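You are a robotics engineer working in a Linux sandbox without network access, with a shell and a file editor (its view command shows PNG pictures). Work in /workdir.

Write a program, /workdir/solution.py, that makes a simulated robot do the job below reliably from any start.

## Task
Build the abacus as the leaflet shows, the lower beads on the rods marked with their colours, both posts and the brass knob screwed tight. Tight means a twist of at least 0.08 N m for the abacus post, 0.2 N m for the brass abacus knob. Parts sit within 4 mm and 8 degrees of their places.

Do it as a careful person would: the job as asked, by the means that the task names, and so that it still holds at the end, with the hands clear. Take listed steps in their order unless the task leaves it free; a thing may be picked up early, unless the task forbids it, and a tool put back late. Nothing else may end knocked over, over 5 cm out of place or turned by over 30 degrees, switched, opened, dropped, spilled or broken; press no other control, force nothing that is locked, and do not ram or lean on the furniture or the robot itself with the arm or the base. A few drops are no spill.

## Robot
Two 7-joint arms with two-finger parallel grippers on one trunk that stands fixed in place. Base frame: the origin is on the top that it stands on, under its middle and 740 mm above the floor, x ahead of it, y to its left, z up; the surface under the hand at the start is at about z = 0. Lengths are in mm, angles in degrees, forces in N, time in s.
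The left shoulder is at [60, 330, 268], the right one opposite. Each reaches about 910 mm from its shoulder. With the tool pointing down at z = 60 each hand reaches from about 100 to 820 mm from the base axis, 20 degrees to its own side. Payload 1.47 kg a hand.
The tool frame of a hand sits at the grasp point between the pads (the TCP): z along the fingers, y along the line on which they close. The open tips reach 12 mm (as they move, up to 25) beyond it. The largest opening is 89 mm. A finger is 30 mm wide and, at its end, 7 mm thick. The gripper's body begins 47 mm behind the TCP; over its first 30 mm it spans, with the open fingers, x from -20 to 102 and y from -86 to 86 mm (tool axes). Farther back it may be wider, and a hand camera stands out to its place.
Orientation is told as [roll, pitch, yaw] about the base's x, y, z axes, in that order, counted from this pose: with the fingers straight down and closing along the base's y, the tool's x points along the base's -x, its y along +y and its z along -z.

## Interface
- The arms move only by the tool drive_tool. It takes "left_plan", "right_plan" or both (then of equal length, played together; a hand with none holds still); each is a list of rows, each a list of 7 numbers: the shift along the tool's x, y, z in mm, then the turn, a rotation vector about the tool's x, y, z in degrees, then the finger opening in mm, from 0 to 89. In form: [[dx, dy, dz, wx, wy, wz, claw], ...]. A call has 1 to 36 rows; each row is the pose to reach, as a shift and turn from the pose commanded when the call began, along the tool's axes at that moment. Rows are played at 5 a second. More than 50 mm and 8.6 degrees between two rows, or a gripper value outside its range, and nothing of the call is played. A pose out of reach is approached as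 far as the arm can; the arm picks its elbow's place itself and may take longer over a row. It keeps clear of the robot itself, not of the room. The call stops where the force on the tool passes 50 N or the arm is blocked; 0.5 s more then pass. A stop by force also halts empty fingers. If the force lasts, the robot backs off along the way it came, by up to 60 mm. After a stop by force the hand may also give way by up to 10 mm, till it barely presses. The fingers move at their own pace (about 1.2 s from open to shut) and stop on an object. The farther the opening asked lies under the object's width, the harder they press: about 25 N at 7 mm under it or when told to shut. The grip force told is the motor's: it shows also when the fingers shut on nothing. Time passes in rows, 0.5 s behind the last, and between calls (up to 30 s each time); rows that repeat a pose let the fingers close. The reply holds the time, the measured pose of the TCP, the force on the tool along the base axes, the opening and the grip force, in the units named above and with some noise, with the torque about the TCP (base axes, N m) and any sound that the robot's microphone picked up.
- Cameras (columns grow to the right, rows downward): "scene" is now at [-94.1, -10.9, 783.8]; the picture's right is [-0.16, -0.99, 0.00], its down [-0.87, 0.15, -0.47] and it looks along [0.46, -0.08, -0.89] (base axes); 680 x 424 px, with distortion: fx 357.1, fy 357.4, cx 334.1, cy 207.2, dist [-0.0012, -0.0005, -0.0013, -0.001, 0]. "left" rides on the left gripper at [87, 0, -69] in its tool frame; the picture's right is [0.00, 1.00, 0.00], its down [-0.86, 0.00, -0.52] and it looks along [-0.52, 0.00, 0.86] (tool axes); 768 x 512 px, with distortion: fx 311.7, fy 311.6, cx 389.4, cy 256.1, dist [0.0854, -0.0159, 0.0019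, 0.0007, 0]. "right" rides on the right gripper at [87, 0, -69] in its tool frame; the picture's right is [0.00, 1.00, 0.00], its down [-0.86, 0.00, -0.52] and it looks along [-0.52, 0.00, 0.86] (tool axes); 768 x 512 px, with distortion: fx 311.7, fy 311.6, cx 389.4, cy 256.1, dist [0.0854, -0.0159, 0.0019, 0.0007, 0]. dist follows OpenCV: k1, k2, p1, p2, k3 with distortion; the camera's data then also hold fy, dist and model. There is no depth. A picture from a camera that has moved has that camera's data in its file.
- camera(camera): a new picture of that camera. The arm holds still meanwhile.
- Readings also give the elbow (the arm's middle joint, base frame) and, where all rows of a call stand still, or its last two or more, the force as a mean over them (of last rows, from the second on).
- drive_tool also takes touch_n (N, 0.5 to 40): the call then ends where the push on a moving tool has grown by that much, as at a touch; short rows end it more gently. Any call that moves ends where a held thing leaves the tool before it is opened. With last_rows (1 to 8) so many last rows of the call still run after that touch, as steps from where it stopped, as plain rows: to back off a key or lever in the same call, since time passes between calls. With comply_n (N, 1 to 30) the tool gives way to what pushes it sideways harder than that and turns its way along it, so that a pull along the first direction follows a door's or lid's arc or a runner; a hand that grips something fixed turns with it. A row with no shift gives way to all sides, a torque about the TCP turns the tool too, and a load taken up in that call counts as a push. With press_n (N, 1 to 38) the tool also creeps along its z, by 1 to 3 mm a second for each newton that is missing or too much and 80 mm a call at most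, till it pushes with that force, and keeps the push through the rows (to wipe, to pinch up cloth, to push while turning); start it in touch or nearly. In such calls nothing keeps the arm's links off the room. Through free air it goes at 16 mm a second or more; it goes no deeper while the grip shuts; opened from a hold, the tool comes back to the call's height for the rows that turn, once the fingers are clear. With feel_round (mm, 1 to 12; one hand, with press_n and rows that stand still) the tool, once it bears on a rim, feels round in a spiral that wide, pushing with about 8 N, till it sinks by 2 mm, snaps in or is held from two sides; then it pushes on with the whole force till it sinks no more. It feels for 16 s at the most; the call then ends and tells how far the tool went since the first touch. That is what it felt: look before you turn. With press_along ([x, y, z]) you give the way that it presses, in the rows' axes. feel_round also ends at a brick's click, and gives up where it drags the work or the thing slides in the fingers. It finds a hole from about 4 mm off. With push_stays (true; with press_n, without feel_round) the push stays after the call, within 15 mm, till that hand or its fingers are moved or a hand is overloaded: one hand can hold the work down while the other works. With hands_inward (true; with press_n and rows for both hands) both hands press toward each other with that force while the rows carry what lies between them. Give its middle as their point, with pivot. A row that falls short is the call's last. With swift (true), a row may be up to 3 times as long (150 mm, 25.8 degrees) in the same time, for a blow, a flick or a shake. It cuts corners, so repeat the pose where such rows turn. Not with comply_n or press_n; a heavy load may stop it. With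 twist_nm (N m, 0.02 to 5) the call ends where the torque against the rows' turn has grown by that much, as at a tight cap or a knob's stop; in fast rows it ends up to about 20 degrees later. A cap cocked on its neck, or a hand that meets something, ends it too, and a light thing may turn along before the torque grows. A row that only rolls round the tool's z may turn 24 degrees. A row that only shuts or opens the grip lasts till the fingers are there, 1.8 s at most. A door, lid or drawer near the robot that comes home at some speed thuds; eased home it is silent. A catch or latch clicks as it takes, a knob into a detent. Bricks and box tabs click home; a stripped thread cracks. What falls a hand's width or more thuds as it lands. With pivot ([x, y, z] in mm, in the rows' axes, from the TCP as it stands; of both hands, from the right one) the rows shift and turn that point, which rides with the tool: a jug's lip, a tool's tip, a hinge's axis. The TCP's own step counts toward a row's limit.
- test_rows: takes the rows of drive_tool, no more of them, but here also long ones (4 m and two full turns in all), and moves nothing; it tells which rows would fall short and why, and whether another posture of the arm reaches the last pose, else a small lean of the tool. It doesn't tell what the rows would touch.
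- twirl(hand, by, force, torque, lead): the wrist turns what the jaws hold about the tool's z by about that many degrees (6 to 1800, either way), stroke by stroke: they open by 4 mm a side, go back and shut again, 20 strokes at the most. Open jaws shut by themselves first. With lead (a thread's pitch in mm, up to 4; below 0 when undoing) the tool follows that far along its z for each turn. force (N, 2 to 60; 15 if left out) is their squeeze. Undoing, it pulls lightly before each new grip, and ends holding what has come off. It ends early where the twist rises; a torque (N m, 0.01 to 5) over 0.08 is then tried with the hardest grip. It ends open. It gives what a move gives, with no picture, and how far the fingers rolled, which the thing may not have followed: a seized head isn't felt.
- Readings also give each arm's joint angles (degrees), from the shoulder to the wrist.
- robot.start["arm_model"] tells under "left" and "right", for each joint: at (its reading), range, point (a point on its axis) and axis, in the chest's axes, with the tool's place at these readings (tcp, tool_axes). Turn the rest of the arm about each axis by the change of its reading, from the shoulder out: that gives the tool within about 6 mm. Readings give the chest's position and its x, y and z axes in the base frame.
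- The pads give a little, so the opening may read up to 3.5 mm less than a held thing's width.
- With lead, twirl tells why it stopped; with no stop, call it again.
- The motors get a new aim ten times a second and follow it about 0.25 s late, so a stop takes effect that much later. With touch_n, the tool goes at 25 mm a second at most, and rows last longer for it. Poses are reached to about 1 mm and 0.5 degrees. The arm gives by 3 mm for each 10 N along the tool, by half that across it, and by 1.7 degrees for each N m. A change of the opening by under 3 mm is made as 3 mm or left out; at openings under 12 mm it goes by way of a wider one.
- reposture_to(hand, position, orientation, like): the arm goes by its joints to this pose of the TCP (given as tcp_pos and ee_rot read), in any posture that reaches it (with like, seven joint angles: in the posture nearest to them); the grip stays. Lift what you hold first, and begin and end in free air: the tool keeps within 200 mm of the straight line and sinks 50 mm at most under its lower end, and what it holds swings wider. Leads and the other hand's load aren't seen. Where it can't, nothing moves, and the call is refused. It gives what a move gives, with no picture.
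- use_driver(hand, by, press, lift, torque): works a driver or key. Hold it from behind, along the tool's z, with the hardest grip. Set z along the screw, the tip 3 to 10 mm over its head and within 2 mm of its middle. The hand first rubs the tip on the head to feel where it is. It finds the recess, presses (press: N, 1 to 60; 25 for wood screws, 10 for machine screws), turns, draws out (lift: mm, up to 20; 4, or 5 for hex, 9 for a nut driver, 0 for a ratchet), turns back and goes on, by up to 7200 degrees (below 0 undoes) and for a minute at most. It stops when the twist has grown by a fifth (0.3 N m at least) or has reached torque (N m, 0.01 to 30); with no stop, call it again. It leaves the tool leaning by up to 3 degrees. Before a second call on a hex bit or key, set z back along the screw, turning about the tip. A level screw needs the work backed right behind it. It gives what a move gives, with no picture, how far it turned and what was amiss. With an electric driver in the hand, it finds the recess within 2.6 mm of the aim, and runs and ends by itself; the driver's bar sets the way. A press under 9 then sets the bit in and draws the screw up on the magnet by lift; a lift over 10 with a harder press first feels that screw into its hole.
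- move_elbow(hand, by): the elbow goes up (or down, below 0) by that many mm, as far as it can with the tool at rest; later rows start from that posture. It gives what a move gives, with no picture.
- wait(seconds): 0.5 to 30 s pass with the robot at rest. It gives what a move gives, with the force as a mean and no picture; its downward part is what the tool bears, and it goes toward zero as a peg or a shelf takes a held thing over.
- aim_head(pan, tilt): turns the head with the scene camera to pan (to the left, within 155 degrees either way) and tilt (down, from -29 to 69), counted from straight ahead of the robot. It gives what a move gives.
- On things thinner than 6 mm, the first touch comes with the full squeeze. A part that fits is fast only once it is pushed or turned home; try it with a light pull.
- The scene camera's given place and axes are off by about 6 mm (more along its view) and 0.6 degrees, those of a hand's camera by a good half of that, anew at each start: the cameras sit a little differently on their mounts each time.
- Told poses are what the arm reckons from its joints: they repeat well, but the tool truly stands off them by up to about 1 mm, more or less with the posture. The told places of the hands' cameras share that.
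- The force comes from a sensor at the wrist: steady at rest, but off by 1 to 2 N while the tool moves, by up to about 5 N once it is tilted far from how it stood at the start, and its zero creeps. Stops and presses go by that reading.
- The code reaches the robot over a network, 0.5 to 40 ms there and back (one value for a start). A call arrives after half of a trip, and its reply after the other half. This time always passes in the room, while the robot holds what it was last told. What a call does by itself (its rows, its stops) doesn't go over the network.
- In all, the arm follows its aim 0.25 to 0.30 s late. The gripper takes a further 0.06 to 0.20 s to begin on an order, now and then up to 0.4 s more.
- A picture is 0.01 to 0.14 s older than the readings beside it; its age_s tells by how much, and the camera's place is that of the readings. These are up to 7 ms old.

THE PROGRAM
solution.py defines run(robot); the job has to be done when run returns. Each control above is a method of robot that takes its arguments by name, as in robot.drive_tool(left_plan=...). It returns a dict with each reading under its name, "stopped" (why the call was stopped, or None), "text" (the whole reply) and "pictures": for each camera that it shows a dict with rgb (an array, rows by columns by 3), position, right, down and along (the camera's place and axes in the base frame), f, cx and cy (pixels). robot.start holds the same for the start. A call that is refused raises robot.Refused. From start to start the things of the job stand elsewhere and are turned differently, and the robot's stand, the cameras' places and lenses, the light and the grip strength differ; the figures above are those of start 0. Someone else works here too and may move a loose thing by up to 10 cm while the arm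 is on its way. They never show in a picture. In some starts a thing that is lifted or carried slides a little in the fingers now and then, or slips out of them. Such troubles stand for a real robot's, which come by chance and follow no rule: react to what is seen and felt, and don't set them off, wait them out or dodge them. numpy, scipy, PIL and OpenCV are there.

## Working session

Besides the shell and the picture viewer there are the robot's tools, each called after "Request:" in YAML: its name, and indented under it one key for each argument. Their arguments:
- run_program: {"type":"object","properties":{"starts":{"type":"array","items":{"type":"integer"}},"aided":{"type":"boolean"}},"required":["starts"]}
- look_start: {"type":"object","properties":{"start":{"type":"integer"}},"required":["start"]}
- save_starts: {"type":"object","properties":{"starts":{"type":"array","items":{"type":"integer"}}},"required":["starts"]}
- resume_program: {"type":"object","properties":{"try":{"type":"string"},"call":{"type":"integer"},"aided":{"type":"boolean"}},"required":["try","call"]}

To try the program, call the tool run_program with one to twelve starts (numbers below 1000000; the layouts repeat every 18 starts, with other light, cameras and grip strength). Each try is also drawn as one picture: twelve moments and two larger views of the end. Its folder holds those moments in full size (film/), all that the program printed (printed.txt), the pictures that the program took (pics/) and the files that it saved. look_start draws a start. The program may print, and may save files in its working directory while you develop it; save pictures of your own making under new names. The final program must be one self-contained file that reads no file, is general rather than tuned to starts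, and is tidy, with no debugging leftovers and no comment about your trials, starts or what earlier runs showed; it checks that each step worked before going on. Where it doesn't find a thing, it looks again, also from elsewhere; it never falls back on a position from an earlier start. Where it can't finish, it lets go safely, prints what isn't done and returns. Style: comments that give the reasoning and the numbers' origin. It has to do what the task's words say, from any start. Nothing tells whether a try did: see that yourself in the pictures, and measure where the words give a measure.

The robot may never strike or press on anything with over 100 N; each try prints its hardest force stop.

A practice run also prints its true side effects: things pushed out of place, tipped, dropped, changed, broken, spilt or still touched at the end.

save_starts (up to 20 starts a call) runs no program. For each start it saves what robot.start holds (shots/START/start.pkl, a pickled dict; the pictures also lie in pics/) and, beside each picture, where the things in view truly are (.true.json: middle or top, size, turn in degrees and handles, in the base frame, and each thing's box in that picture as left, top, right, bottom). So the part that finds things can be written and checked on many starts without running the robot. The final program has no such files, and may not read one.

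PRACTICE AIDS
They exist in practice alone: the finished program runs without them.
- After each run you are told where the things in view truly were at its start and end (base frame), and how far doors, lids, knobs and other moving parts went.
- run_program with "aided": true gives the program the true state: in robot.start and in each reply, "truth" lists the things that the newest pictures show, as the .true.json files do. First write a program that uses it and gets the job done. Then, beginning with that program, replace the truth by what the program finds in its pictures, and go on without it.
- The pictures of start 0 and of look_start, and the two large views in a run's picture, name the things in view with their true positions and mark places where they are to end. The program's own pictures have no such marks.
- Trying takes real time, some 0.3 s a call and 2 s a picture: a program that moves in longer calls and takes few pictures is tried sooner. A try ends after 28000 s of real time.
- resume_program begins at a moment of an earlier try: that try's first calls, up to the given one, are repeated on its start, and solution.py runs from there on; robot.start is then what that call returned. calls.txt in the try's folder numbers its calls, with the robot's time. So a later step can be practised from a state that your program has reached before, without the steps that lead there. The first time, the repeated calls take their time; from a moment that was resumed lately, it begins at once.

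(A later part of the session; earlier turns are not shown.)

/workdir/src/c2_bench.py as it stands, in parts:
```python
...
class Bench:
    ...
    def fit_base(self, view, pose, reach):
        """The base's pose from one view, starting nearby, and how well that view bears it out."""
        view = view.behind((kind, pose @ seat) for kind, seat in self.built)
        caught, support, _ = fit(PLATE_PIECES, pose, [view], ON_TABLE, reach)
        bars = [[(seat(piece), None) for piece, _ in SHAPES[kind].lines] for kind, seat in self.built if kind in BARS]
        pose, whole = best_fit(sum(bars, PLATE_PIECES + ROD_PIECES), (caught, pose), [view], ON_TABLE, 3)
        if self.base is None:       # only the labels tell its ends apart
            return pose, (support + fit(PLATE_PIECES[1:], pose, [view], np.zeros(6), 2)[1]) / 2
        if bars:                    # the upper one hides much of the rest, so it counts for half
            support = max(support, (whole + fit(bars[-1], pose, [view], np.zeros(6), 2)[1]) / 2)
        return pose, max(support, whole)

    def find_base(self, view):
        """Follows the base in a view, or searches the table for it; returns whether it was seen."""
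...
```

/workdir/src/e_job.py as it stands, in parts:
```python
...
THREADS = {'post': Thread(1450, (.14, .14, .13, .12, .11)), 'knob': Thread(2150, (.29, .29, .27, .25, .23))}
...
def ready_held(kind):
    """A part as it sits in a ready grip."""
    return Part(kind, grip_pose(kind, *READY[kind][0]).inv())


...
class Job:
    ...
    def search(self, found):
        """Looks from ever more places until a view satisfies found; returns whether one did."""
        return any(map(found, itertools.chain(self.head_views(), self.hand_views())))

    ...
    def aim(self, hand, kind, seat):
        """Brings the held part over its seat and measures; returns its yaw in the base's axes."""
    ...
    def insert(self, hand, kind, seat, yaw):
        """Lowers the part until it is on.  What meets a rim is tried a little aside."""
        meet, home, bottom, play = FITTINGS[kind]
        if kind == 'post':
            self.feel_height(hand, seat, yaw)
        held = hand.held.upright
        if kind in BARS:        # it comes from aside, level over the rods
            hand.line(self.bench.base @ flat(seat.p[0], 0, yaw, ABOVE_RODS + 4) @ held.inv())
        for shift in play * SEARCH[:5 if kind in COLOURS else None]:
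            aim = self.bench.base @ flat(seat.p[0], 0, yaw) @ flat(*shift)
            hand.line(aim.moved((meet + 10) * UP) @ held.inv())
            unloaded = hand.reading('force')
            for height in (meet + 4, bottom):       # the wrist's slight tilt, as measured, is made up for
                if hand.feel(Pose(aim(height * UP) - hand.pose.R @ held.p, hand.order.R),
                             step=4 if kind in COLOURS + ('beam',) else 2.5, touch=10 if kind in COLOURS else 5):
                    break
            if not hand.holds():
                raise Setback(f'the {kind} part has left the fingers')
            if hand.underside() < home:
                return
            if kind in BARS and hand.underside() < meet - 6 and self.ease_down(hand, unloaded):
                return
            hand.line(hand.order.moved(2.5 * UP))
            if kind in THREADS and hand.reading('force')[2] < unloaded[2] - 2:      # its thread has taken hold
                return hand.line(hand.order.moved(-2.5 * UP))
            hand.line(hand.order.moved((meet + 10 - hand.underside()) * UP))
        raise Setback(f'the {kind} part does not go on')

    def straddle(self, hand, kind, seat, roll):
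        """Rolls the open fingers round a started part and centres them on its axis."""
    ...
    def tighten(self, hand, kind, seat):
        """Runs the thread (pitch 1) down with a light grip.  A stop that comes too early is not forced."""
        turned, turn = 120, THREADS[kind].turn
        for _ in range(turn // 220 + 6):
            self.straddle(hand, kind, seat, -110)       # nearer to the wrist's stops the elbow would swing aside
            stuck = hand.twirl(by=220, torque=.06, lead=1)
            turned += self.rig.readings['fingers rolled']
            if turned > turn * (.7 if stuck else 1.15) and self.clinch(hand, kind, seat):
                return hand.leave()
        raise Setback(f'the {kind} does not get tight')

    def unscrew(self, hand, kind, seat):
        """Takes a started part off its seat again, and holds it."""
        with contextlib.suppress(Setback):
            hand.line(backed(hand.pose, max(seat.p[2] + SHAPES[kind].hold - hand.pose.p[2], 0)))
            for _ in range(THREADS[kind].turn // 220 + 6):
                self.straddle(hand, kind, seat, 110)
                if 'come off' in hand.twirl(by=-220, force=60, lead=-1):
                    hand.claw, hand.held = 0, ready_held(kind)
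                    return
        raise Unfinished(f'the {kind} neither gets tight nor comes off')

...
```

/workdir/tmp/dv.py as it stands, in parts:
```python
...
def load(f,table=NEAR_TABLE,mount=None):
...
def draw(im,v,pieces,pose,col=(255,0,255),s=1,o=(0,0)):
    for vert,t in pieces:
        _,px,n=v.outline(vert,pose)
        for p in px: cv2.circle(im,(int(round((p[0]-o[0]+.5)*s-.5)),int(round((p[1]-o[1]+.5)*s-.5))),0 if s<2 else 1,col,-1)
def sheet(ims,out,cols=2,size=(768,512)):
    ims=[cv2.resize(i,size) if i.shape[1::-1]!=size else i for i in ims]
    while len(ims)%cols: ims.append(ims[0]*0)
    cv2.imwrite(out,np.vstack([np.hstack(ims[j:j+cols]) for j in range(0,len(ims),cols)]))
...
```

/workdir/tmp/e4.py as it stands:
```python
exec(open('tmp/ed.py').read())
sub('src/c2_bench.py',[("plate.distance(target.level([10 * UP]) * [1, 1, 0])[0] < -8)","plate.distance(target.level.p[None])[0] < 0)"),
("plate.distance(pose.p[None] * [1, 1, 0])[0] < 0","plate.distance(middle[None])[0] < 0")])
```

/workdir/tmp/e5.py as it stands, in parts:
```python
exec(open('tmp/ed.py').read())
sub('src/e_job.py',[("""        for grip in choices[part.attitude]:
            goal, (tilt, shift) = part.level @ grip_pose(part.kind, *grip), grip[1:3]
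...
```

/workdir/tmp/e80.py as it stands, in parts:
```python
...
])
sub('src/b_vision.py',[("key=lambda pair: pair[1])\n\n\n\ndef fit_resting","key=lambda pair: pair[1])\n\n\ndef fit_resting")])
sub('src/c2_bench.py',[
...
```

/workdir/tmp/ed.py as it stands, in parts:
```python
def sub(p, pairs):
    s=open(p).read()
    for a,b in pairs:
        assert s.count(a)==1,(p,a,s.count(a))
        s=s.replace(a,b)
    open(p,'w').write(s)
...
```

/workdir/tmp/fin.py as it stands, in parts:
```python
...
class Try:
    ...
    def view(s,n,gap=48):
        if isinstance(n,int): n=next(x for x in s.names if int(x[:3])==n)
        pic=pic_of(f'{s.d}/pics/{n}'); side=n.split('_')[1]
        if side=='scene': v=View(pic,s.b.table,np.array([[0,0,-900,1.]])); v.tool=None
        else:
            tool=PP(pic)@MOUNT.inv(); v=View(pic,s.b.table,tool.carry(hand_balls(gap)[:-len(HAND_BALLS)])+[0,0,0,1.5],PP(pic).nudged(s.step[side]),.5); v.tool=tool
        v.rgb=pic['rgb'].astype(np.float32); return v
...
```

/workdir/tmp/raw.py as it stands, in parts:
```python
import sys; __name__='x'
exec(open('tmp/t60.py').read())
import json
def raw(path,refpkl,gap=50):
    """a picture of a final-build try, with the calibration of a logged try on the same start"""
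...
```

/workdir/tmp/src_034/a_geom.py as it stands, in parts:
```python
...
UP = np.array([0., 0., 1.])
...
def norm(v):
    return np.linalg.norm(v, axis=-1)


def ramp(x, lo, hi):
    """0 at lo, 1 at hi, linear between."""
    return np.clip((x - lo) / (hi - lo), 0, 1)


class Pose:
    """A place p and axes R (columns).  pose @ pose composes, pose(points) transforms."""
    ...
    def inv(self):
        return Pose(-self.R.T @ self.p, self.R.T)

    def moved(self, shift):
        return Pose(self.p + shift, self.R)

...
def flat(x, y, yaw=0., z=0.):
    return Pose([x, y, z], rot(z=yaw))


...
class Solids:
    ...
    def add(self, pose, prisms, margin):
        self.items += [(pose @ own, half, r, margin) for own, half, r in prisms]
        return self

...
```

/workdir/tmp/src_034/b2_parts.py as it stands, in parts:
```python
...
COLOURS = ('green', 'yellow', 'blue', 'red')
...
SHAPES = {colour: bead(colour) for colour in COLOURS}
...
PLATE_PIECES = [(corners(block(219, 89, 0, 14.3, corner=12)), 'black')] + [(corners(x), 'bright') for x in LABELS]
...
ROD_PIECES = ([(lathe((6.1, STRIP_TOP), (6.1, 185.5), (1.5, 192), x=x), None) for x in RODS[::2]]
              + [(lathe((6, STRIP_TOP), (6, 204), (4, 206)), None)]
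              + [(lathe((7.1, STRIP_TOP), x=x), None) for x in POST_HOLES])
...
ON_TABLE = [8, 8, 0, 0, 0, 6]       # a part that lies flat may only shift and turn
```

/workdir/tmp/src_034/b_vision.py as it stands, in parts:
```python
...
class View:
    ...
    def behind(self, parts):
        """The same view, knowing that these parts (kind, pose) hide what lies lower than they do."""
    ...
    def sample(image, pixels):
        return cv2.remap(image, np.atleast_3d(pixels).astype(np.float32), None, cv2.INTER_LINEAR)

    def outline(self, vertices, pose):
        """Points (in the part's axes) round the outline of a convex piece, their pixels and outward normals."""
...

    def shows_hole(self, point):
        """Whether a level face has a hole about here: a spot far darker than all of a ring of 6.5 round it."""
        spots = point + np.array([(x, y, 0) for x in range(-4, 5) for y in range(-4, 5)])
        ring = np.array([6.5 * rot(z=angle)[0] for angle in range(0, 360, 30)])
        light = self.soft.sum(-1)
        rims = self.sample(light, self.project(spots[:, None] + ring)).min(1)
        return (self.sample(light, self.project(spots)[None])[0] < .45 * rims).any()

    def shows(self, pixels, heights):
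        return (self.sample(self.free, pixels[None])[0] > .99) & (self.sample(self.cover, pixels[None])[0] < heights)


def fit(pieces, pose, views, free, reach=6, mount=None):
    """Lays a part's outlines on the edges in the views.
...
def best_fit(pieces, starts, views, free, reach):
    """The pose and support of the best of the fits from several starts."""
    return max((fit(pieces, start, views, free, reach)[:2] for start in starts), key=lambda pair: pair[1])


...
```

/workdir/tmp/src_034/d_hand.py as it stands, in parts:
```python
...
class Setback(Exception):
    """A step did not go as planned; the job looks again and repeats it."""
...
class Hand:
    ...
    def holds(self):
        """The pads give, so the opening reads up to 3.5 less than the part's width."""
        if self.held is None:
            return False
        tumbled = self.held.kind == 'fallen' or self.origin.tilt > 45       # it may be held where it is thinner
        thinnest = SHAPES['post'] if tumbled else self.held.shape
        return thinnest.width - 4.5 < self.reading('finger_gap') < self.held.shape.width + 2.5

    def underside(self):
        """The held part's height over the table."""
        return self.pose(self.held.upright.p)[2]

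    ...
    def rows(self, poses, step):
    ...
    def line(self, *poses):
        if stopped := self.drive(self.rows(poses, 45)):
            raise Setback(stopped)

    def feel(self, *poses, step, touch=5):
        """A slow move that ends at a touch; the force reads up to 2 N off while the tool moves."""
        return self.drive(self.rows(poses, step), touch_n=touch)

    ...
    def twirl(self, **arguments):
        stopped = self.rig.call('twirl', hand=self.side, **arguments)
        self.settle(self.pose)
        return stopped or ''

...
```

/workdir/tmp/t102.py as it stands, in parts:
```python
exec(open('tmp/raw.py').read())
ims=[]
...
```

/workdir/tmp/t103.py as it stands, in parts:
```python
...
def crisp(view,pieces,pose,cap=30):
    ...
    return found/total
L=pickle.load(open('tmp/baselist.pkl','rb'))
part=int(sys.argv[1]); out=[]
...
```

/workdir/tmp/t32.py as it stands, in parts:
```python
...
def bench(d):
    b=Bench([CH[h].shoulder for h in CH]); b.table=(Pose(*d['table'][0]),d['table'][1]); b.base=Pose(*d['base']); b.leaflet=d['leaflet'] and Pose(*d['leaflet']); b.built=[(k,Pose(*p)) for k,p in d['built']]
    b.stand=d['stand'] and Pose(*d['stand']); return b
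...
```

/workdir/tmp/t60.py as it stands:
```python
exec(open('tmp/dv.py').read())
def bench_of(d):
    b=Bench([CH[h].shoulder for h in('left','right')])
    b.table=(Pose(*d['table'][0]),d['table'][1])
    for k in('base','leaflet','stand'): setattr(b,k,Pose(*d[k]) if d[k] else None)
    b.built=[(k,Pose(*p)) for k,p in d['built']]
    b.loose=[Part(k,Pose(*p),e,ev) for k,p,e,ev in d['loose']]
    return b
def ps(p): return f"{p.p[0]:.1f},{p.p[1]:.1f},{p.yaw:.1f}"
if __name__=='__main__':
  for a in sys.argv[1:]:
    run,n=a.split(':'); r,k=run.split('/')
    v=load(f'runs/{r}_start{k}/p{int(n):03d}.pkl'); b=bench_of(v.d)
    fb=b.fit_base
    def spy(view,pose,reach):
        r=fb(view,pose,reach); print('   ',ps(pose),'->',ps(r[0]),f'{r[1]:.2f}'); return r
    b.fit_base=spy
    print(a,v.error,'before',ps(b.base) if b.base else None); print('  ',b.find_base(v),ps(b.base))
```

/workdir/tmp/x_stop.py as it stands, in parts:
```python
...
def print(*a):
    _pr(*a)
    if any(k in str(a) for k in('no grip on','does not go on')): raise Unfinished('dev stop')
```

View /workdir/tmp/o.png

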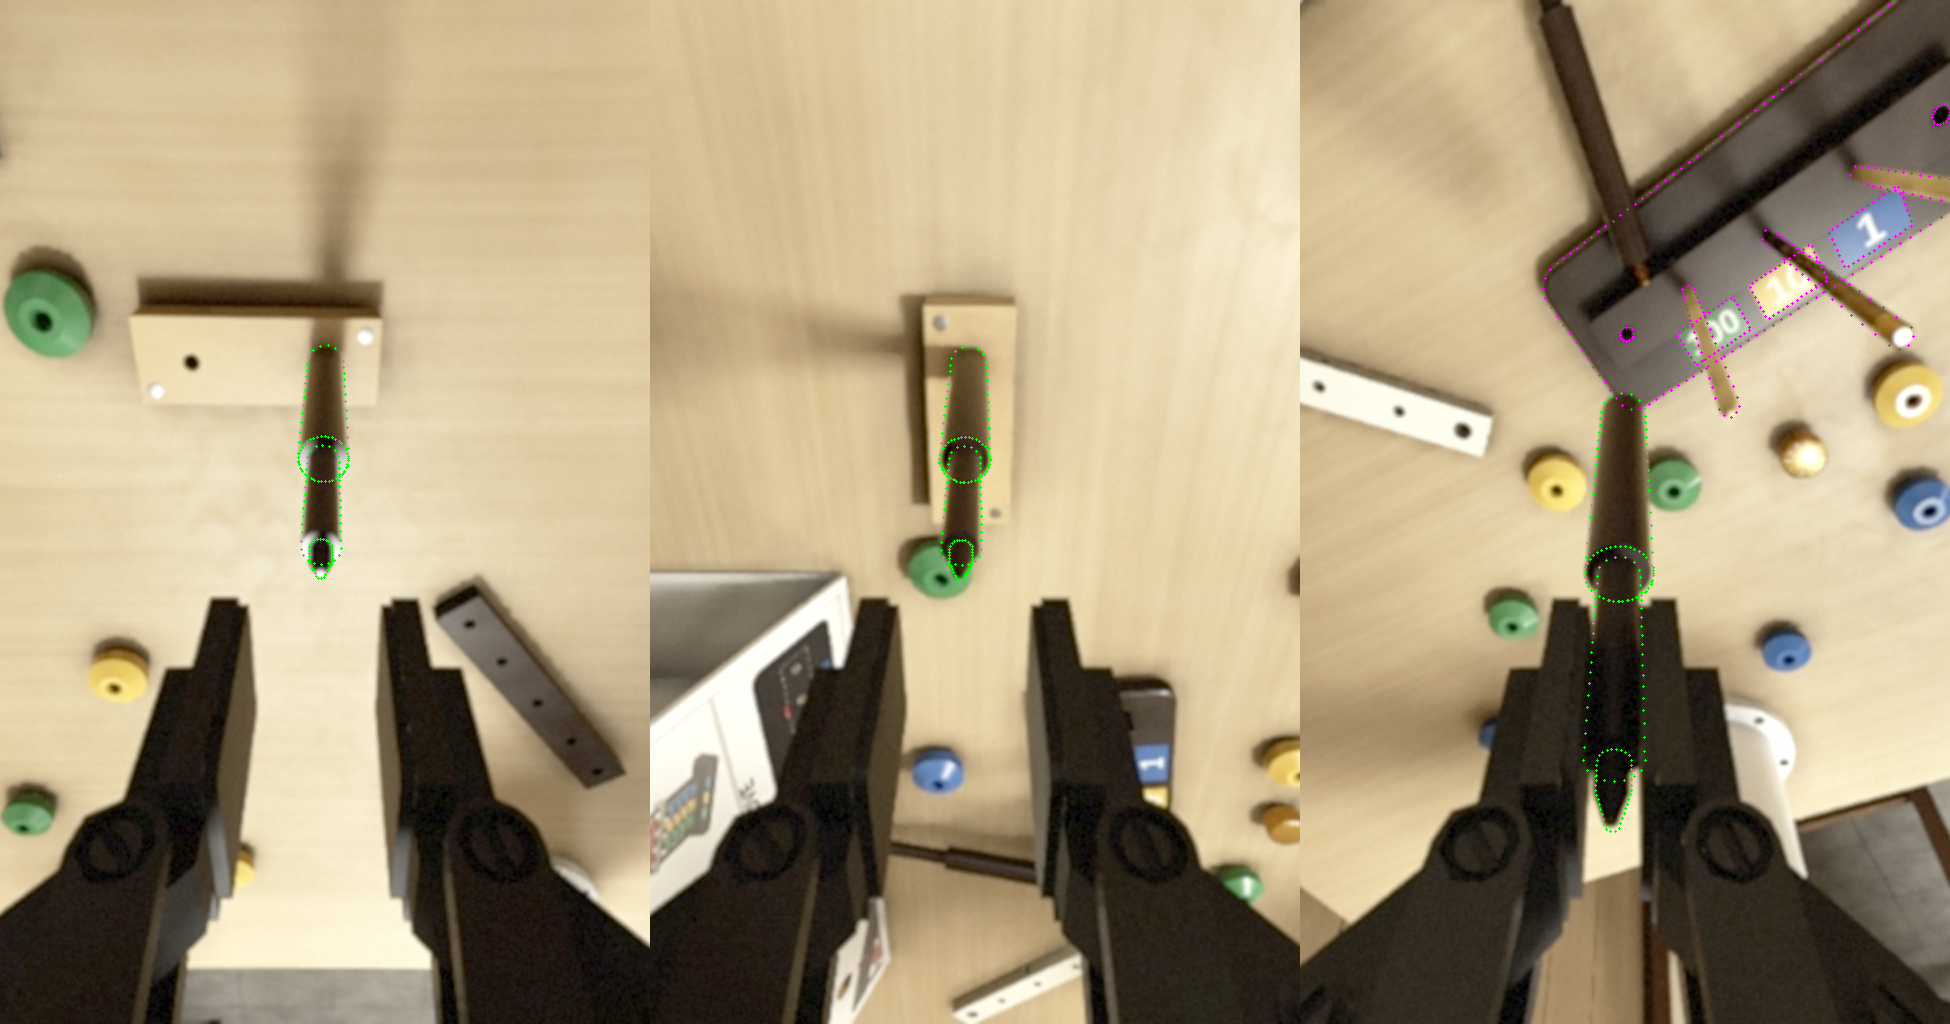

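```bash
cd /workdir && cat > tmp/t105.py <<'P'
import glob,re,collections
for kind in ('post','knob','beam','rail'):
  print(kind); rows=[]
  for f in sorted(glob.glob('runs/0[23][0-9]_start*/log.txt')):
    L=open(f).read().split('\n')
    for i,l in enumerate(L):
        if f'insert: {kind} at' in l:
            j=i-1; n=0
            while j>0 and 'measure' not in L[j]: n+='STOP' in L[j]; j-=1
            z=re.search(r'at \[(.*?)\]',l).group(1).split()
            last='STOP' in L[i-1]
            fallen='held [' in L[j] and abs(float(re.search(r'\]\[(.*?)\]',L[j]).group(1).split()[1]))>20
            rows.append((n,float(z[2]),last,fallen,f[5:-8],z[:2]))
  print(len(rows),collections.Counter(r[0] for r in rows))
  if kind in('post','knob'):
    print(sorted(round(r[1],1) for r in rows))
    for r in rows:
        if r[0]>4 or not r[2]: print('  ',r)
P
python3 tmp/t105.py
```

```text
post
137 Counter({1: 102, 2: 24, 0: 2, 10: 2, 4: 2, 3: 1, 7: 1, 6: 1, 8: 1, 12: 1})
[21.1, 21.3, 21.4, 22.9, 23.6, 24.3, 24.4, 24.4, 24.5, 24.5, 24.5, 24.5, 24.5, 24.5, 24.6, 24.6, 24.6, 24.6, 24.6, 24.6, 24.6, 24.7, 24.7, 24.7, 24.7, 24.7, 24.7, 24.8, 24.8, 24.8, 24.8, 24.8, 24.8, 24.8, 24.8, 24.8, 24.8, 24.8, 24.8, 24.8, 24.8, 24.9, 24.9, 24.9, 24.9, 24.9, 24.9, 24.9, 24.9, 24.9, 24.9, 24.9, 24.9, 24.9, 24.9, 24.9, 24.9, 25.0, 25.0, 25.0, 25.0, 25.0, 25.0, 25.0, 25.0, 25.0, 25.0, 25.0, 25.0, 25.0, 25.0, 25.0, 25.0, 25.0, 25.0, 25.1, 25.1, 25.1, 25.1, 25.1, 25.1, 25.1, 25.1, 25.1, 25.1, 25.1, 25.1, 25.1, 25.1, 25.1, 25.2, 25.2, 25.2, 25.2, 25.2, 25.2, 25.2, 25.2, 25.2, 25.2, 25.2, 25.2, 25.2, 25.2, 25.2, 25.3, 25.3, 25.3, 25.3, 25.3, 25.3, 25.3, 25.3, 25.3, 25.4, 25.4, 25.4, 25.5, 25.5, 25.5, 25.5, 25.6, 25.7, 25.7, 25.8, 25.8, 25.8, 26.0, 26.2, 26.4, 26.4, 26.5, 26.5, 26.9, 27.2, 28.6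, 28.7]
   (0, 25.2, False, False, '020_start19', ['-81.3', '-0.'])
   (0, 24.8, False, False, '020_start29', ['-82.5', '-0.1'])
   (7, 28.6, True, True, '022_start17', ['79.2', '0.8'])
   (10, 24.9, True, True, '031_start1', ['-81.3', '1.4'])
   (10, 22.9, True, True, '031_start10', ['-79.3', '-2.5'])
   (6, 21.1, False, True, '032_start5', ['-79.9', '-0.5'])
   (8, 21.3, False, True, '035_start28', ['80.5', '-2.5'])
   (12, 21.4, False, False, '035_start35', ['-82.9', '-1.2'])
knob
45 Counter({1: 21, 3: 17, 4: 3, 2: 2, 9: 2})
[198.8, 199.1, 199.2, 199.4, 199.6, 199.6, 199.6, 199.7, 199.7, 199.8, 199.8, 199.8, 199.8, 199.8, 199.9, 199.9, 199.9, 200.0, 200.0, 200.0, 200.0, 200.0, 200.0, 200.1, 200.1, 200.2, 200.2, 200.2, 200.2, 200.2, 200.2, 200.3, 200.4, 200.4, 200.4, 200.4, 200.4, 200.5, 200.5, 200.6, 200.6, 200.7, 201.2, 203.1, 203.2]
   (9, 199.1, True, False, '025_start38', ['-1.3', '2.'])
   (9, 203.2, True, False, '026_start57', ['-1.2', '-1.8'])
beam
57 Counter({0: 38, 1: 6, 3: 5, 2: 3, 4: 2, 7: 2, 6: 1})
rail
47 Counter({1: 31, 2: 7, 3: 3, 5: 2, 15: 1, 4: 1, 6: 1, 8: 1})
```

```bash
cd /workdir && grep -n "PRINT\|insert:\|mount:" runs/032_start5/log.txt | cut -c1-150 | head -12; rm -rf tmp/src_035 && cp -r src tmp/src_035 && cat > tmp/e1.py <<'P'
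exec(open('tmp/ed.py').read())
sub('src/b_vision.py',[("""    def shows_hole(self, point):""",
'''    def crispness(self, pieces, pose):
        """How much more the colour changes across the outline than just beside it, from 0 to 1."""
        found, total = 0, 1e-6
        for vertices, _ in pieces:
            points, pixels, normals = self.outline(vertices, pose)
            if len(points):
                colours = self.sample(self.soft, pixels[:, None] + np.arange(-4.5, 5, 3)[:, None] * normals[:, None])
                inner, across, outer = norm(np.diff(colours, axis=1)).T
                seen = self.shows(pixels, pose(points)[:, 2] + 1)
                found += seen @ ramp(across - np.maximum(inner, outer), 0, 30)
                total += seen.sum()
        return found / total

    def shows_hole(self, point):''')])
sub('src/c2_bench.py',[("""        pose, whole = best_fit(sum(bars, PLATE_PIECES + ROD_PIECES), (caught, pose), [view], ON_TABLE, 3)
""","""        pieces = sum(bars, PLATE_PIECES + ROD_PIECES)
        # Seen along its length, the rim of its shadow can pass for its end, but is less crisp.
        starts = pose, caught, caught @ flat(-6, 0), caught @ flat(6, 0)
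        pose, whole = max((fit(pieces, start, [view], ON_TABLE, 3)[:2] for start in starts),
                          key=lambda pair: pair[1] * view.crispness(pieces, pair[0]))
""")])
sub('src/e_job.py',[("""                if hand.feel(Pose(aim(height * UP) - hand.pose.R @ held.p, hand.order.R),
                             step=4 if kind in COLOURS + ('beam',) else 2.5, touch=10 if kind in COLOURS else 5):
                    break
            if not hand.holds():
                raise Setback(f'the {kind} part has left the fingers')
            if hand.underside() < home:
                return
""","""                met = hand.feel(Pose(aim(height * UP) - hand.pose.R @ held.p, hand.order.R),
                                step=4 if kind in COLOURS + ('beam',) else 2.5, touch=10 if kind in COLOURS else 5)
                if met:
                    break
            if not hand.holds():
                raise Setback(f'the {kind} part has left the fingers')
            astray = kind in THREADS and not met        # its thread would have stopped it
            if hand.underside() < home and not astray:
                return
"""),
("""            hand.line(hand.order.moved((meet + 10 - hand.underside()) * UP))
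        raise""","""            hand.line(hand.order.moved((meet + 10 - hand.underside()) * UP))
            if astray:
                break
        raise"""),
("""            turned += self.rig.readings['fingers rolled']
""","""            if 'hold nothing' in stuck:
                break
            turned += self.rig.readings['fingers rolled']
"""),
('''        """Takes a started part off its seat again, and holds it."""''','''        """Takes a started part off its seat again and holds it, unless it has fallen off."""'''),
("""                if 'come off' in hand.twirl(by=-220, force=60, lead=-1):
                    hand.claw, hand.held = 0, ready_held(kind)
                    return
""","""                ending = hand.twirl(by=-220, force=60, lead=-1)
                if 'hold nothing' in ending:
                    return self.bench.lost.add(kind)
                if 'come off' in ending:
                    hand.claw, hand.held = 0, ready_held(kind)
                    return
""")])
P
python3 tmp/e1.py; grep -h "twirl" runs/0[23]*/log.txt | grep -o "STOP.*" | sed 's/[0-9.]\+/N/g' | sort | uniq -c
cat > tmp/t106.py <<'P'
import sys
src=sys.argv[2]
exec(open('tmp/raw.py').read().replace("exec(open('tmp/t60.py').read())","exec(open('tmp/t60.py').read().replace(\"open('tmp/dv.py').read()\",\"open('tmp/dv.py').read().replace('/workdir/src','/workdir/'+src)\"))"))
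L=pickle.load(open('tmp/baselist.pkl','rb')); rng=np.random.default_rng(1); out=[]
for i,o in enumerate(L):
    f,by,n,held,e0,e,_,t=o
    if by!='measure': continue
    v=load(f); b=bench_of(v.d); k,p=v.d['held']; v=v.behind([(k,v.tool@Pose(*p))])
    true=b.base if e0<1.3 and abs((b.base.yaw-t['yaw']+180)%360-180)<1 else flat(*t['centre'][:2],t['yaw'])
    row=[]
    for prior in (b.base,true@flat(*rng.uniform(-9,9,2),rng.uniform(-2,2)),true@flat(*rng.uniform(-60,60,2),rng.uniform(-10,10)) if i%3==0 else None):
        if prior is None: row.append((1,0,0)); continue
        b.base=prior; t0=time.process_time(); ok=b.find_base(v); row.append((ok,norm((b.base.p-true.p)),time.process_time()-t0))
    out.append((f,n,row))
pickle.dump(out,open(sys.argv[1],'wb'))
P
time (OMP_NUM_THREADS=1 python3 tmp/t106.py tmp/new.pkl src & OMP_NUM_THREADS=1 python3 tmp/t106.py tmp/old.pkl tmp/src_035; wait)
cat > tmp/t107.py <<'P'
import pickle,numpy as np
for name in('old','new'):
    O=pickle.load(open(f'tmp/{name}.pkl','rb')); A=np.array([o[2] for o in O],float)
    print(name,'notfound',(A[...,0]==0).sum(0),'wrong',((A[...,0]==1)&(A[...,1]>2.3)).sum(0),'median',np.median(A[:,:2,1],0).round(2),'p95',np.percentile(A[:,:2,1],95,axis=0).round(2),'time',A[...,2].mean(0).round(2),A[...,2].max(0).round(2))
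    for o,a in zip(O,A):
        if ((a[:,0]==1)&(a[:,1]>2.3)).any(): print('   ',o[0][5:],o[1],a[:,1].round(1))
P
python3 tmp/t107.py
```

```text
65:   53.5 PRINT MODE 0
88:   99.2 PRINT Trying again: DEV DROP high True
169:  375.5 PRINT Trying again: DEV DROP lean True
310:  680.9 PRINT Trying again: the post part does not go on
400:  768.3 PRINT Trying again: the post part does not go on
443:  810.0 insert: post at [-79.9  -0.5  21.1][-0.  -0.1 73. ] (0.1s)
523:  934.6 PRINT Stopped: the post neither gets tight nor comes off. Not mounted: post, beam.
     72 STOP the jaws are shut, and hold nothing  
    173 STOP the twist at the wrist rose to the torque asked for  
old notfound [0 1 9] wrong [4 8 7] median [0.45 0.46] p95 [1.46 1.74] time [0.1  0.11 0.07] [0.41 0.45 0.37]
    031_start1/p028.pkl 0 [0.6 2.7 9.6]
    031_start10/p035.pkl 0 [0.  3.8 0. ]
    031_start4/p025.pkl 0 [1.  1.  5.5]
    031_start5/p045.pkl 2 [0.7 0.8 6.8]
    035_start22/p123.pkl 15 [6.3 6.4 0. ]
    035_start22/p124.pkl 15 [6.8 1.  0. ]
    035_start22/p128.pkl 15 [7.3 7.3 7.3]
    035_start24/p119.pkl 17 [0.4 2.4 2.4]
    035_start27/p034.pkl 1 [0.5 0.5 4.6]
    035_start30/p030.pkl 1 [ 1.  10.7  0. ]
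    035_start33/p119.pkl 13 [0.4 3.8 0. ]
    035_start33/p124.pkl 14 [0.2 0.3 8.7]
    035_start35/p021.pkl 0 [2.8 2.8 0. ]
new notfound [0 1 8] wrong [1 5 5] median [0.45 0.46] p95 [1.41 1.51] time [0.16 0.18 0.1 ] [0.66 0.72 0.65]
    031_start1/p028.pkl 0 [0.6 0.6 6.7]
    031_start10/p034.pkl 0 [0.1 0.2 9. ]
    031_start10/p035.pkl 0 [0.  3.8 0. ]
    031_start4/p025.pkl 0 [1.  1.  5.5]
    035_start24/p119.pkl 17 [0.4 2.4 2.4]
    035_start27/p034.pkl 1 [0.5 0.5 5.5]
    035_start30/p030.pkl 1 [ 1.  10.7  0. ]
    035_start33/p119.pkl 13 [0.4 3.8 0. ]
    035_start35/p021.pkl 0 [2.8 2.8 0. ]
real	2m22.845s
user	3m34.272s
sys	0m3.023s
```

```bash
cd /workdir; cat tmp/x_carry.py; for k in 31 27 34; do echo == $k; grep -n "PRINT" runs/035_start$k/log.txt | cut -c1-130 | head -70; done
```

```text
# dev only: parts are let go on purpose during the carry, to exercise the recovery
_S={'done':set()}
_aim=Job.aim
def _aim2(self,hand,kind,seat):
    rng=_S.setdefault('rng',np.random.default_rng(int(abs(self.bench.base.p[0]*100)))); n=len(self.bench.built)
    if n in _S['done']: return _aim(self,hand,kind,seat)
    _S['done'].add(n)
    if rng.random()>(.33 if kind in COLOURS else .5 if kind in('knob','rail') else .2): return _aim(self,hand,kind,seat)
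    way=self.placing(hand,kind,seat,hand.held.upright); st=backed(way.goal,way.length)
    d=(hand.pose.p-st.p)*[1,1,0]; r=min(norm(d),rng.uniform(12,70) if rng.random()<.75 else rng.uniform(70,200))
    if kind in BARS: r=max(r,45)
    hand.go(st.moved(d/norm(d)*r+rng.uniform(0,15)*UP),way.q)
    loc=self.bench.base.inv()(hand.pose.p).round(); w=hand.held.shape.width
    hand.set_claw(w+14); self.rig.call('wait',seconds=1); hand.set_claw(0); raise Setback(f'DEV DROP {kind} {n} at {loc[:2]}')
Job.aim=_aim2
_mount=Job.mount
def _mount2(self,kind,seat,afresh):
    try: return _mount(self,kind,seat,afresh)
    except Unfinished as e:
        print('FAIL',e,'pic',_N[0])
        if kind not in COLOURS or 'dev time' in str(e) or _S.get('failed'): raise
        _S['failed']=1
        k=max(i for i,(x,_) in enumerate(self.todo) if x==kind); self.todo.pop(k); self.refused=[]
        if self.todo: return _mount2(self,*self.todo[0],afresh)
Job.mount=_mount2
def _screw2(self,hand,kind,seat,_s=Job.screw):
    if kind=='knob': print('knob went on'); hand.set_claw(40); hand.held=None; hand.leave(); return
    return _s(self,hand,kind,seat)
Job.screw=_screw2
_gr=Job.grasp
def _gr2(self,part,way):
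    loc=self.bench.base.inv()(part.level.p)
    if (part.kind in self.bench.lost or part.kind=='fallen') and (part.attitude!=part.kind or loc[2]>5 or part.kind=='fallen' or Pose(R=way.goal.R@DOWN).tilt>5):
        _bi.print(round(_RIG[0].readings['clock']),'grasp',part.attitude,round(part.pose.tilt),loc.round().astype(int),'lean',round(Pose(R=way.goal.R@DOWN).tilt),'pic',_N[0])
    return _gr(self,part,way)
Job.grasp=_gr2
_call3=Rig.call
def _call4(self,control,**kw):
    if self.readings['clock']>2300 and not _S.get('end'): _S['end']=1; raise Unfinished('dev time')
    return _call3(self,control,**kw)
Rig.call=_call4
== 31
320:  496.5 PRINT Trying again: DEV DROP green 4 at [ -72. -114.]
398:  610.8 PRINT Trying again: DEV DROP green 5 at [-79. -13.]
586:  834.9 PRINT Trying again: DEV DROP yellow 8 at [ 44. -13.]
660:  941.0 PRINT Trying again: the fingers missed the yellow part
679:  978.6 PRINT Trying again: the fingers missed the yellow part
758: 1087.2 PRINT Trying again: DEV DROP blue 10 at [ -4. -24.]
816: 1161.0 PRINT Trying again: DEV DROP blue 11 at [21. -2.]
900: 1273.9 PRINT Trying again: DEV DROP blue 12 at [102. -28.]
1302: 2046.8 PRINT Trying again: no grip on a blue part
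1435: 2302.8 PRINT FAIL dev time pic 215
1436: 2302.8 PRINT Stopped: dev time. Not mounted: blue, blue, beam, red, red, red, rail, knob.
== 27
109:  117.6 PRINT Trying again: DEV DROP post 0 at [-78.  67.]
313:  565.2 PRINT Trying again: the fingers missed the green part
370:  641.8 PRINT Trying again: DEV DROP green 3 at [-59.  58.]
454:  768.9 PRINT Trying again: DEV DROP green 4 at [-39.  18.]
567:  941.7 PRINT Trying again: DEV DROP green 5 at [-33.  32.]
819: 1192.6 PRINT Trying again: DEV DROP yellow 9 at [25. 44.]
888: 1265.6 PRINT Trying again: DEV DROP blue 10 at [16. 78.]
950: 1344.3 PRINT Trying again: DEV DROP blue 11 at [52. 66.]
1452: 2139.7 PRINT Trying again: no grip on a blue part
1543: 2305.2 PRINT FAIL dev time pic 230
1544: 2305.2 PRINT Stopped: dev time. Not mounted: blue, beam, red, red, red, rail, knob.
== 34
220:  367.6 PRINT Trying again: DEV DROP green 2 at [-33.   8.]
521:  754.8 PRINT FAIL no green part is to be found within reach pic 75
620:  835.9 PRINT Trying again: DEV DROP yellow 7 at [-16.  66.]
682:  900.7 PRINT Trying again: DEV DROP yellow 8 at [-12.  53.]
794: 1002.3 PRINT Trying again: DEV DROP blue 10 at [73. 28.]
939: 1142.5 PRINT Trying again: DEV DROP beam 13 at [44. -7.]
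1036: 1230.1 PRINT Trying again: DEV DROP red 15 at [41.  4.]
1335: 1626.4 PRINT Trying again: no grip on a red part
1762: 2235.4 PRINT Trying again: no grip on a red part
1809: 2302.4 PRINT FAIL dev time pic 302
1810: 2302.4 PRINT Stopped: dev time. Not mounted: red, rail, knob.
```

```bash
cd /workdir && sed -n '900,1302p' runs/035_start31/log.txt | grep -v "fit_base\|drive_ \|repost\|aim_he\|seatfit" | cut -c1-175 | head -150; cat tmp/t82.py
```

```text
 1273.9 PRINT Trying again: DEV DROP blue 12 at [102. -28.]
 1276.5   PIC 110 right recover
 1276.5 observe: 3 shown of 9 (2.9s)
 1276.5 best_grip: blue [137.9 293.2  12.7][ -16.4   58.1 -177.8] ev 0.4 right cost 195 len 240.0 [145.4 283.2  35.4][  0.  -26.  156.3] (1.9s)
 1287.5   PIC 111 right pick
 1287.5 observe: 2 shown of 9 (2.8s)
 1287.5 best_grip: None (2.0s)
 1299.7   PIC 112 scene head_views
 1299.7 observe: 3 shown of 9 (0.5s)
 1299.7 best_grip: None (2.0s)
 1304.8   PIC 113 scene head_views
 1304.8 observe: 4 shown of 9 (2.8s)
 1304.8 best_grip: None (2.1s)
 1316.2   PIC 114 left hand_views
 1316.2 observe: 1 shown of 9 (1.6s)
 1316.2 best_grip: blue [123.  284.3  20.4][-155.5   77.6 -128.1] ev 1.4 right cost 185 len 240.0 [147.9 283.5  36. ][  0.  -26.  161.9] (1.8s)
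 1316.2 best_grip: blue [123.  284.3  20.4][-155.5   77.6 -128.1] ev 1.4 right cost 185 len 240.0 [147.9 283.5  36. ][  0.  -26.  161.9] (2.0s)
 1331.3   PIC 115 right pick
 1331.3 observe: 2 shown of 9 (2.4s)
 1331.3 best_grip: blue [124.4 282.2  22.6][-174.9   63.6 -143.2] ev 1.8 right cost 185 len 240.0 [148.6 282.8  35.8][  0.  -26.  166.1] (2.0s)
 1340.0   PIC 116 right pick
 1340.0 observe: 2 shown of 9 (1.4s)
 1340.0 best_grip: None (1.9s)
 1353.2   PIC 117 scene head_views
 1353.2 observe: 3 shown of 9 (0.5s)
 1353.2 best_grip: None (1.9s)
 1358.2   PIC 118 scene head_views
 1358.2 observe: 4 shown of 9 (2.8s)
 1358.2 best_grip: None (1.9s)
 1369.6   PIC 119 left hand_views
 1369.6 observe: 1 shown of 9 (1.7s)
 1369.6 best_grip: None (1.8s)
 1377.4   PIC 120 left hand_views
 1377.4 observe: 6 shown of 9 (2.9s)
 1377.4 best_grip: None (2.0s)
 1387.3   PIC 121 left hand_views
 1387.3 observe: 8 shown of 9 (4.0s)
 1387.3 best_grip: None (1.9s)
 1400.7   PIC 122 right hand_views
 1400.7 observe: 2 shown of 9 (1.6s)
 1400.7 best_grip: None (1.9s)
 1409.3   PIC 123 right hand_views
 1409.3 observe: 8 shown of 9 (3.9s)
 1409.3 best_grip: None (1.9s)
 1419.3   PIC 124 right hand_views
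 1419.3 observe: 7 shown of 9 (3.3s)
 1419.3 best_grip: None (1.9s)
 1432.9   PIC 125 left hand_views
 1432.9 observe: 2 shown of 9 (2.7s)
 1432.9 best_grip: None (1.8s)
 1441.7   PIC 126 left hand_views
 1441.7 observe: 5 shown of 9 (2.8s)
 1441.7 best_grip: None (1.9s)
 1450.6   PIC 127 left hand_views
 1450.6 observe: 6 shown of 9 (1.6s)
 1450.6 best_grip: None (1.2s)
 1462.8   PIC 128 right hand_views
 1462.8 observe: 3 shown of 9 (2.5s)
 1462.8 best_grip: None (1.2s)
 1470.7   PIC 129 right hand_views
 1470.7 observe: 6 shown of 9 (2.2s)
 1470.7 best_grip: blue [ 295.4 -225.4   15.6][ 4.5 74.8 -7.8] ev 9.0 left cost 126 len 120.0 [ 308.1 -226.4   37.8][  0.  -15.   17.6] (1.2s)
 1470.7 best_grip: blue [ 295.4 -225.4   15.6][ 4.5 74.8 -7.8] ev 9.0 left cost 126 len 120.0 [ 308.1 -226.4   37.8][  0.  -15.   17.6] (1.2s)
 1483.9   PIC 130 left pick
 1483.9 observe: 3 shown of 9 (3.5s)
 1483.9 best_grip: None (1.2s)
 1498.8   PIC 131 scene head_views
 1498.8 observe: 3 shown of 9 (0.4s)
 1498.8 best_grip: None (1.2s)
 1503.2   PIC 132 scene head_views
 1503.2 observe: 4 shown of 9 (2.4s)
 1503.2 best_grip: None (1.3s)
 1514.2   PIC 133 left hand_views
 1514.2 observe: 1 shown of 9 (1.4s)
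 1514.2 best_grip: None (1.2s)
 1521.1   PIC 134 left hand_views
 1521.1 observe: 6 shown of 9 (2.3s)
 1521.1 best_grip: None (1.2s)
 1528.8   PIC 135 left hand_views
 1528.8 observe: 5 shown of 9 (1.4s)
 1528.8 best_grip: None (1.2s)
 1539.0   PIC 136 right hand_views
 1539.0 observe: 3 shown of 9 (1.3s)
 1539.0 best_grip: None (1.2s)
 1545.7   PIC 137 right hand_views
 1545.7 observe: 8 shown of 9 (3.5s)
 1545.7 best_grip: None (1.2s)
 1554.6   PIC 138 right hand_views
 1554.6 observe: 7 shown of 9 (3.4s)
 1554.6 best_grip: None (1.2s)
 1567.7   PIC 139 left hand_views
 1567.7 observe: 2 shown of 9 (2.4s)
 1567.7 best_grip: None (1.2s)
 1575.6   PIC 140 left hand_views
 1575.6 observe: 5 shown of 9 (2.4s)
 1575.6 best_grip: None (1.2s)
 1583.4   PIC 141 left hand_views
 1583.4 observe: 5 shown of 9 (1.4s)
 1583.4 best_grip: None (1.2s)
 1595.0   PIC 142 right hand_views
 1595.0 observe: 3 shown of 9 (2.4s)
 1595.0 best_grip: None (1.2s)
 1602.8   PIC 143 right hand_views
 1602.8 observe: 6 shown of 9 (2.4s)
 1602.8 best_grip: blue [ 299.9 -213.1   32.1][14.7 69.9  0.1] ev 16.9 left cost 45 len 240.0 [ 309.  -215.7   51.9][  0.    0.  164.5] (1.7s)
 1602.8 best_grip: blue [ 299.9 -213.1   32.1][14.7 69.9  0.1] ev 16.9 left cost 45 len 240.0 [ 309.  -215.7   51.9][  0.    0.  164.5] (1.7s)
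 1615.8   PIC 144 left pick
 1615.8 observe: 4 shown of 9 (2.9s)
 1615.8 best_grip: None (1.2s)
 1627.2   PIC 145 scene head_views
 1627.2 observe: 3 shown of 9 (0.5s)
 1627.2 best_grip: None (1.2s)
 1631.5   PIC 146 scene head_views
 1631.5 observe: 4 shown of 9 (2.4s)
 1631.5 best_grip: None (1.2s)
 1641.8   PIC 147 left hand_views
 1641.8 observe: 1 shown of 9 (1.5s)
 1641.8 best_grip: None (1.3s)
 1648.9   PIC 148 left hand_views
 1648.9 observe: 7 shown of 10 (2.2s)
 1648.9 best_grip: None (1.1s)
 1656.4   PIC 149 left hand_views
 1656.4 observe: 5 shown of 10 (1.3s)
 1656.4 best_grip: None (1.0s)
 1666.1   PIC 150 right hand_views
 1666.1 observe: 2 shown of 10 (1.7s)
 1666.1 best_grip: None (1.4s)
 1673.6   PIC 151 right hand_views
 1673.6 observe: 8 shown of 10 (4.2s)
 1673.6 best_grip: None (1.4s)
 1683.4   PIC 152 right hand_views
 1683.4 observe: 7 shown of 10 (4.1s)
 1683.4 best_grip: None (1.4s)
 1697.9   PIC 153 left hand_views
 1697.9 observe: 2 shown of 9 (3.0s)
 1697.9 best_grip: None (1.4s)
 1706.6   PIC 154 left hand_views
 1706.6 observe: 5 shown of 9 (3.1s)
 1706.6 best_grip: None (2.1s)
 1716.1   PIC 155 left hand_views
 1716.1 observe: 5 shown of 9 (2.0s)
 1716.1 best_grip: None (1.4s)
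 1728.6   PIC 156 right hand_views
 1728.6 observe: 3 shown of 9 (2.9s)
 1728.6 best_grip: None (1.4s)
 1737.2   PIC 157 right hand_views
 1737.2 observe: 5 shown of 9 (2.8s)
 1737.2 best_grip: blue [ 296.6 -222.    14.2][-22.2  64.9 -50.9] ev 24.9 left cost 144 len 120.0 [ 306.7 -225.5   38.3][   0.    20.  -161.7] (1.5s)
 1737.2 best_grip: blue [ 296.6 -222.    14.2][-22.2  64.9 -50.9] ev 24.9 left cost 144 len 120.0 [ 306.7 -225.5   38.3][   0.    20.  -161.7] (1.4s)
 1752.6   PIC 158 left pick
exec(open('tmp/raw.py').read())
ims=[]
for n in map(int,sys.argv[2:]):
    v=load(f'{sys.argv[1]}/p{n:03d}.pkl'); im=bgr(v,.6)
    if v.d['held']: k,p=v.d['held']; draw(im,v,SHAPES[k].lines,v.tool@Pose(*p))
    for k,p,e,ev in v.d['loose']:
        if k in('fallen','knob','post') : draw(im,v,SHAPES[k].lines,Pose(*p),(0,255,255))
    cv2.putText(im,str(n),(5,20),0,.7,(255,255,255),2); ims.append(im)
sheet(ims,'tmp/o.png')
```

```bash
cd /workdir && cat > tmp/t108.py <<'P'
exec(open('tmp/raw.py').read())
ims=[]
for a in sys.argv[2:]:
    run,n=a.split(':'); r,k=run.split('/')
    v=load(f'runs/{r}_start{k}/p{int(n):03d}.pkl'); im=bgr(v,.6)
    d2=pickle.load(open(f'runs/{r}_start{k}/p{int(n)+1:03d}.pkl','rb'))
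    for kk,p,e,ev in d2['loose']:
        if kk in sys.argv[1]: draw(im,v,SHAPES[kk].lines,Pose(*p),(0,255,255))
    cv2.putText(im,a,(5,20),0,.7,(255,255,255),2); ims.append(im)
    b=Pose(*v.d['base'])
    print(a,'base',ps(b),'leaflet',ps(Pose(*v.d['leaflet'])))
    for t in v.d['truth']:
        if any(c in t['name'] for c in sys.argv[1].split(',')) and 'bead' in t['name']:
            loc=b.inv()(t['centre'])
            if not (abs(loc[1])<3 and abs(loc[0])<48): print('   ',t['name'],t['centre'],t['tilt'],'in base',loc.round())
sheet(ims,'tmp/o.png')
P
python3 tmp/t108.py blue 035/31:111 035/31:116 035/31:130 035/31:144
```

```text
035/31:111 base 343.9,-90.3,-80.2 leaflet 428.9,-60.9,-0.4
    blue abacus bead [132.0, 291.0, 18.0] 90 in base [-412. -144.   18.]
035/31:116 base 343.9,-90.3,-80.2 leaflet 428.9,-60.9,-0.4
    blue abacus bead [133.0, 287.0, 17.0] 90 in base [-408. -144.   17.]
    blue abacus bead [309.0, -232.0, 13.0] 149 in base [134. -58.  13.]
035/31:130 base 343.9,-90.3,-80.2 leaflet 428.9,-60.9,-0.4
    blue abacus bead [133.0, 287.0, 17.0] 90 in base [-408. -144.   17.]
    blue abacus bead [309.0, -232.0, 13.0] 149 in base [134. -58.  13.]
035/31:144 base 343.9,-90.3,-80.2 leaflet 428.9,-60.9,-0.4
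    blue abacus bead [133.0, 287.0, 17.0] 90 in base [-408. -144.   17.]
    blue abacus bead [309.0, -232.0, 13.0] 149 in base [134. -58.  13.]
```

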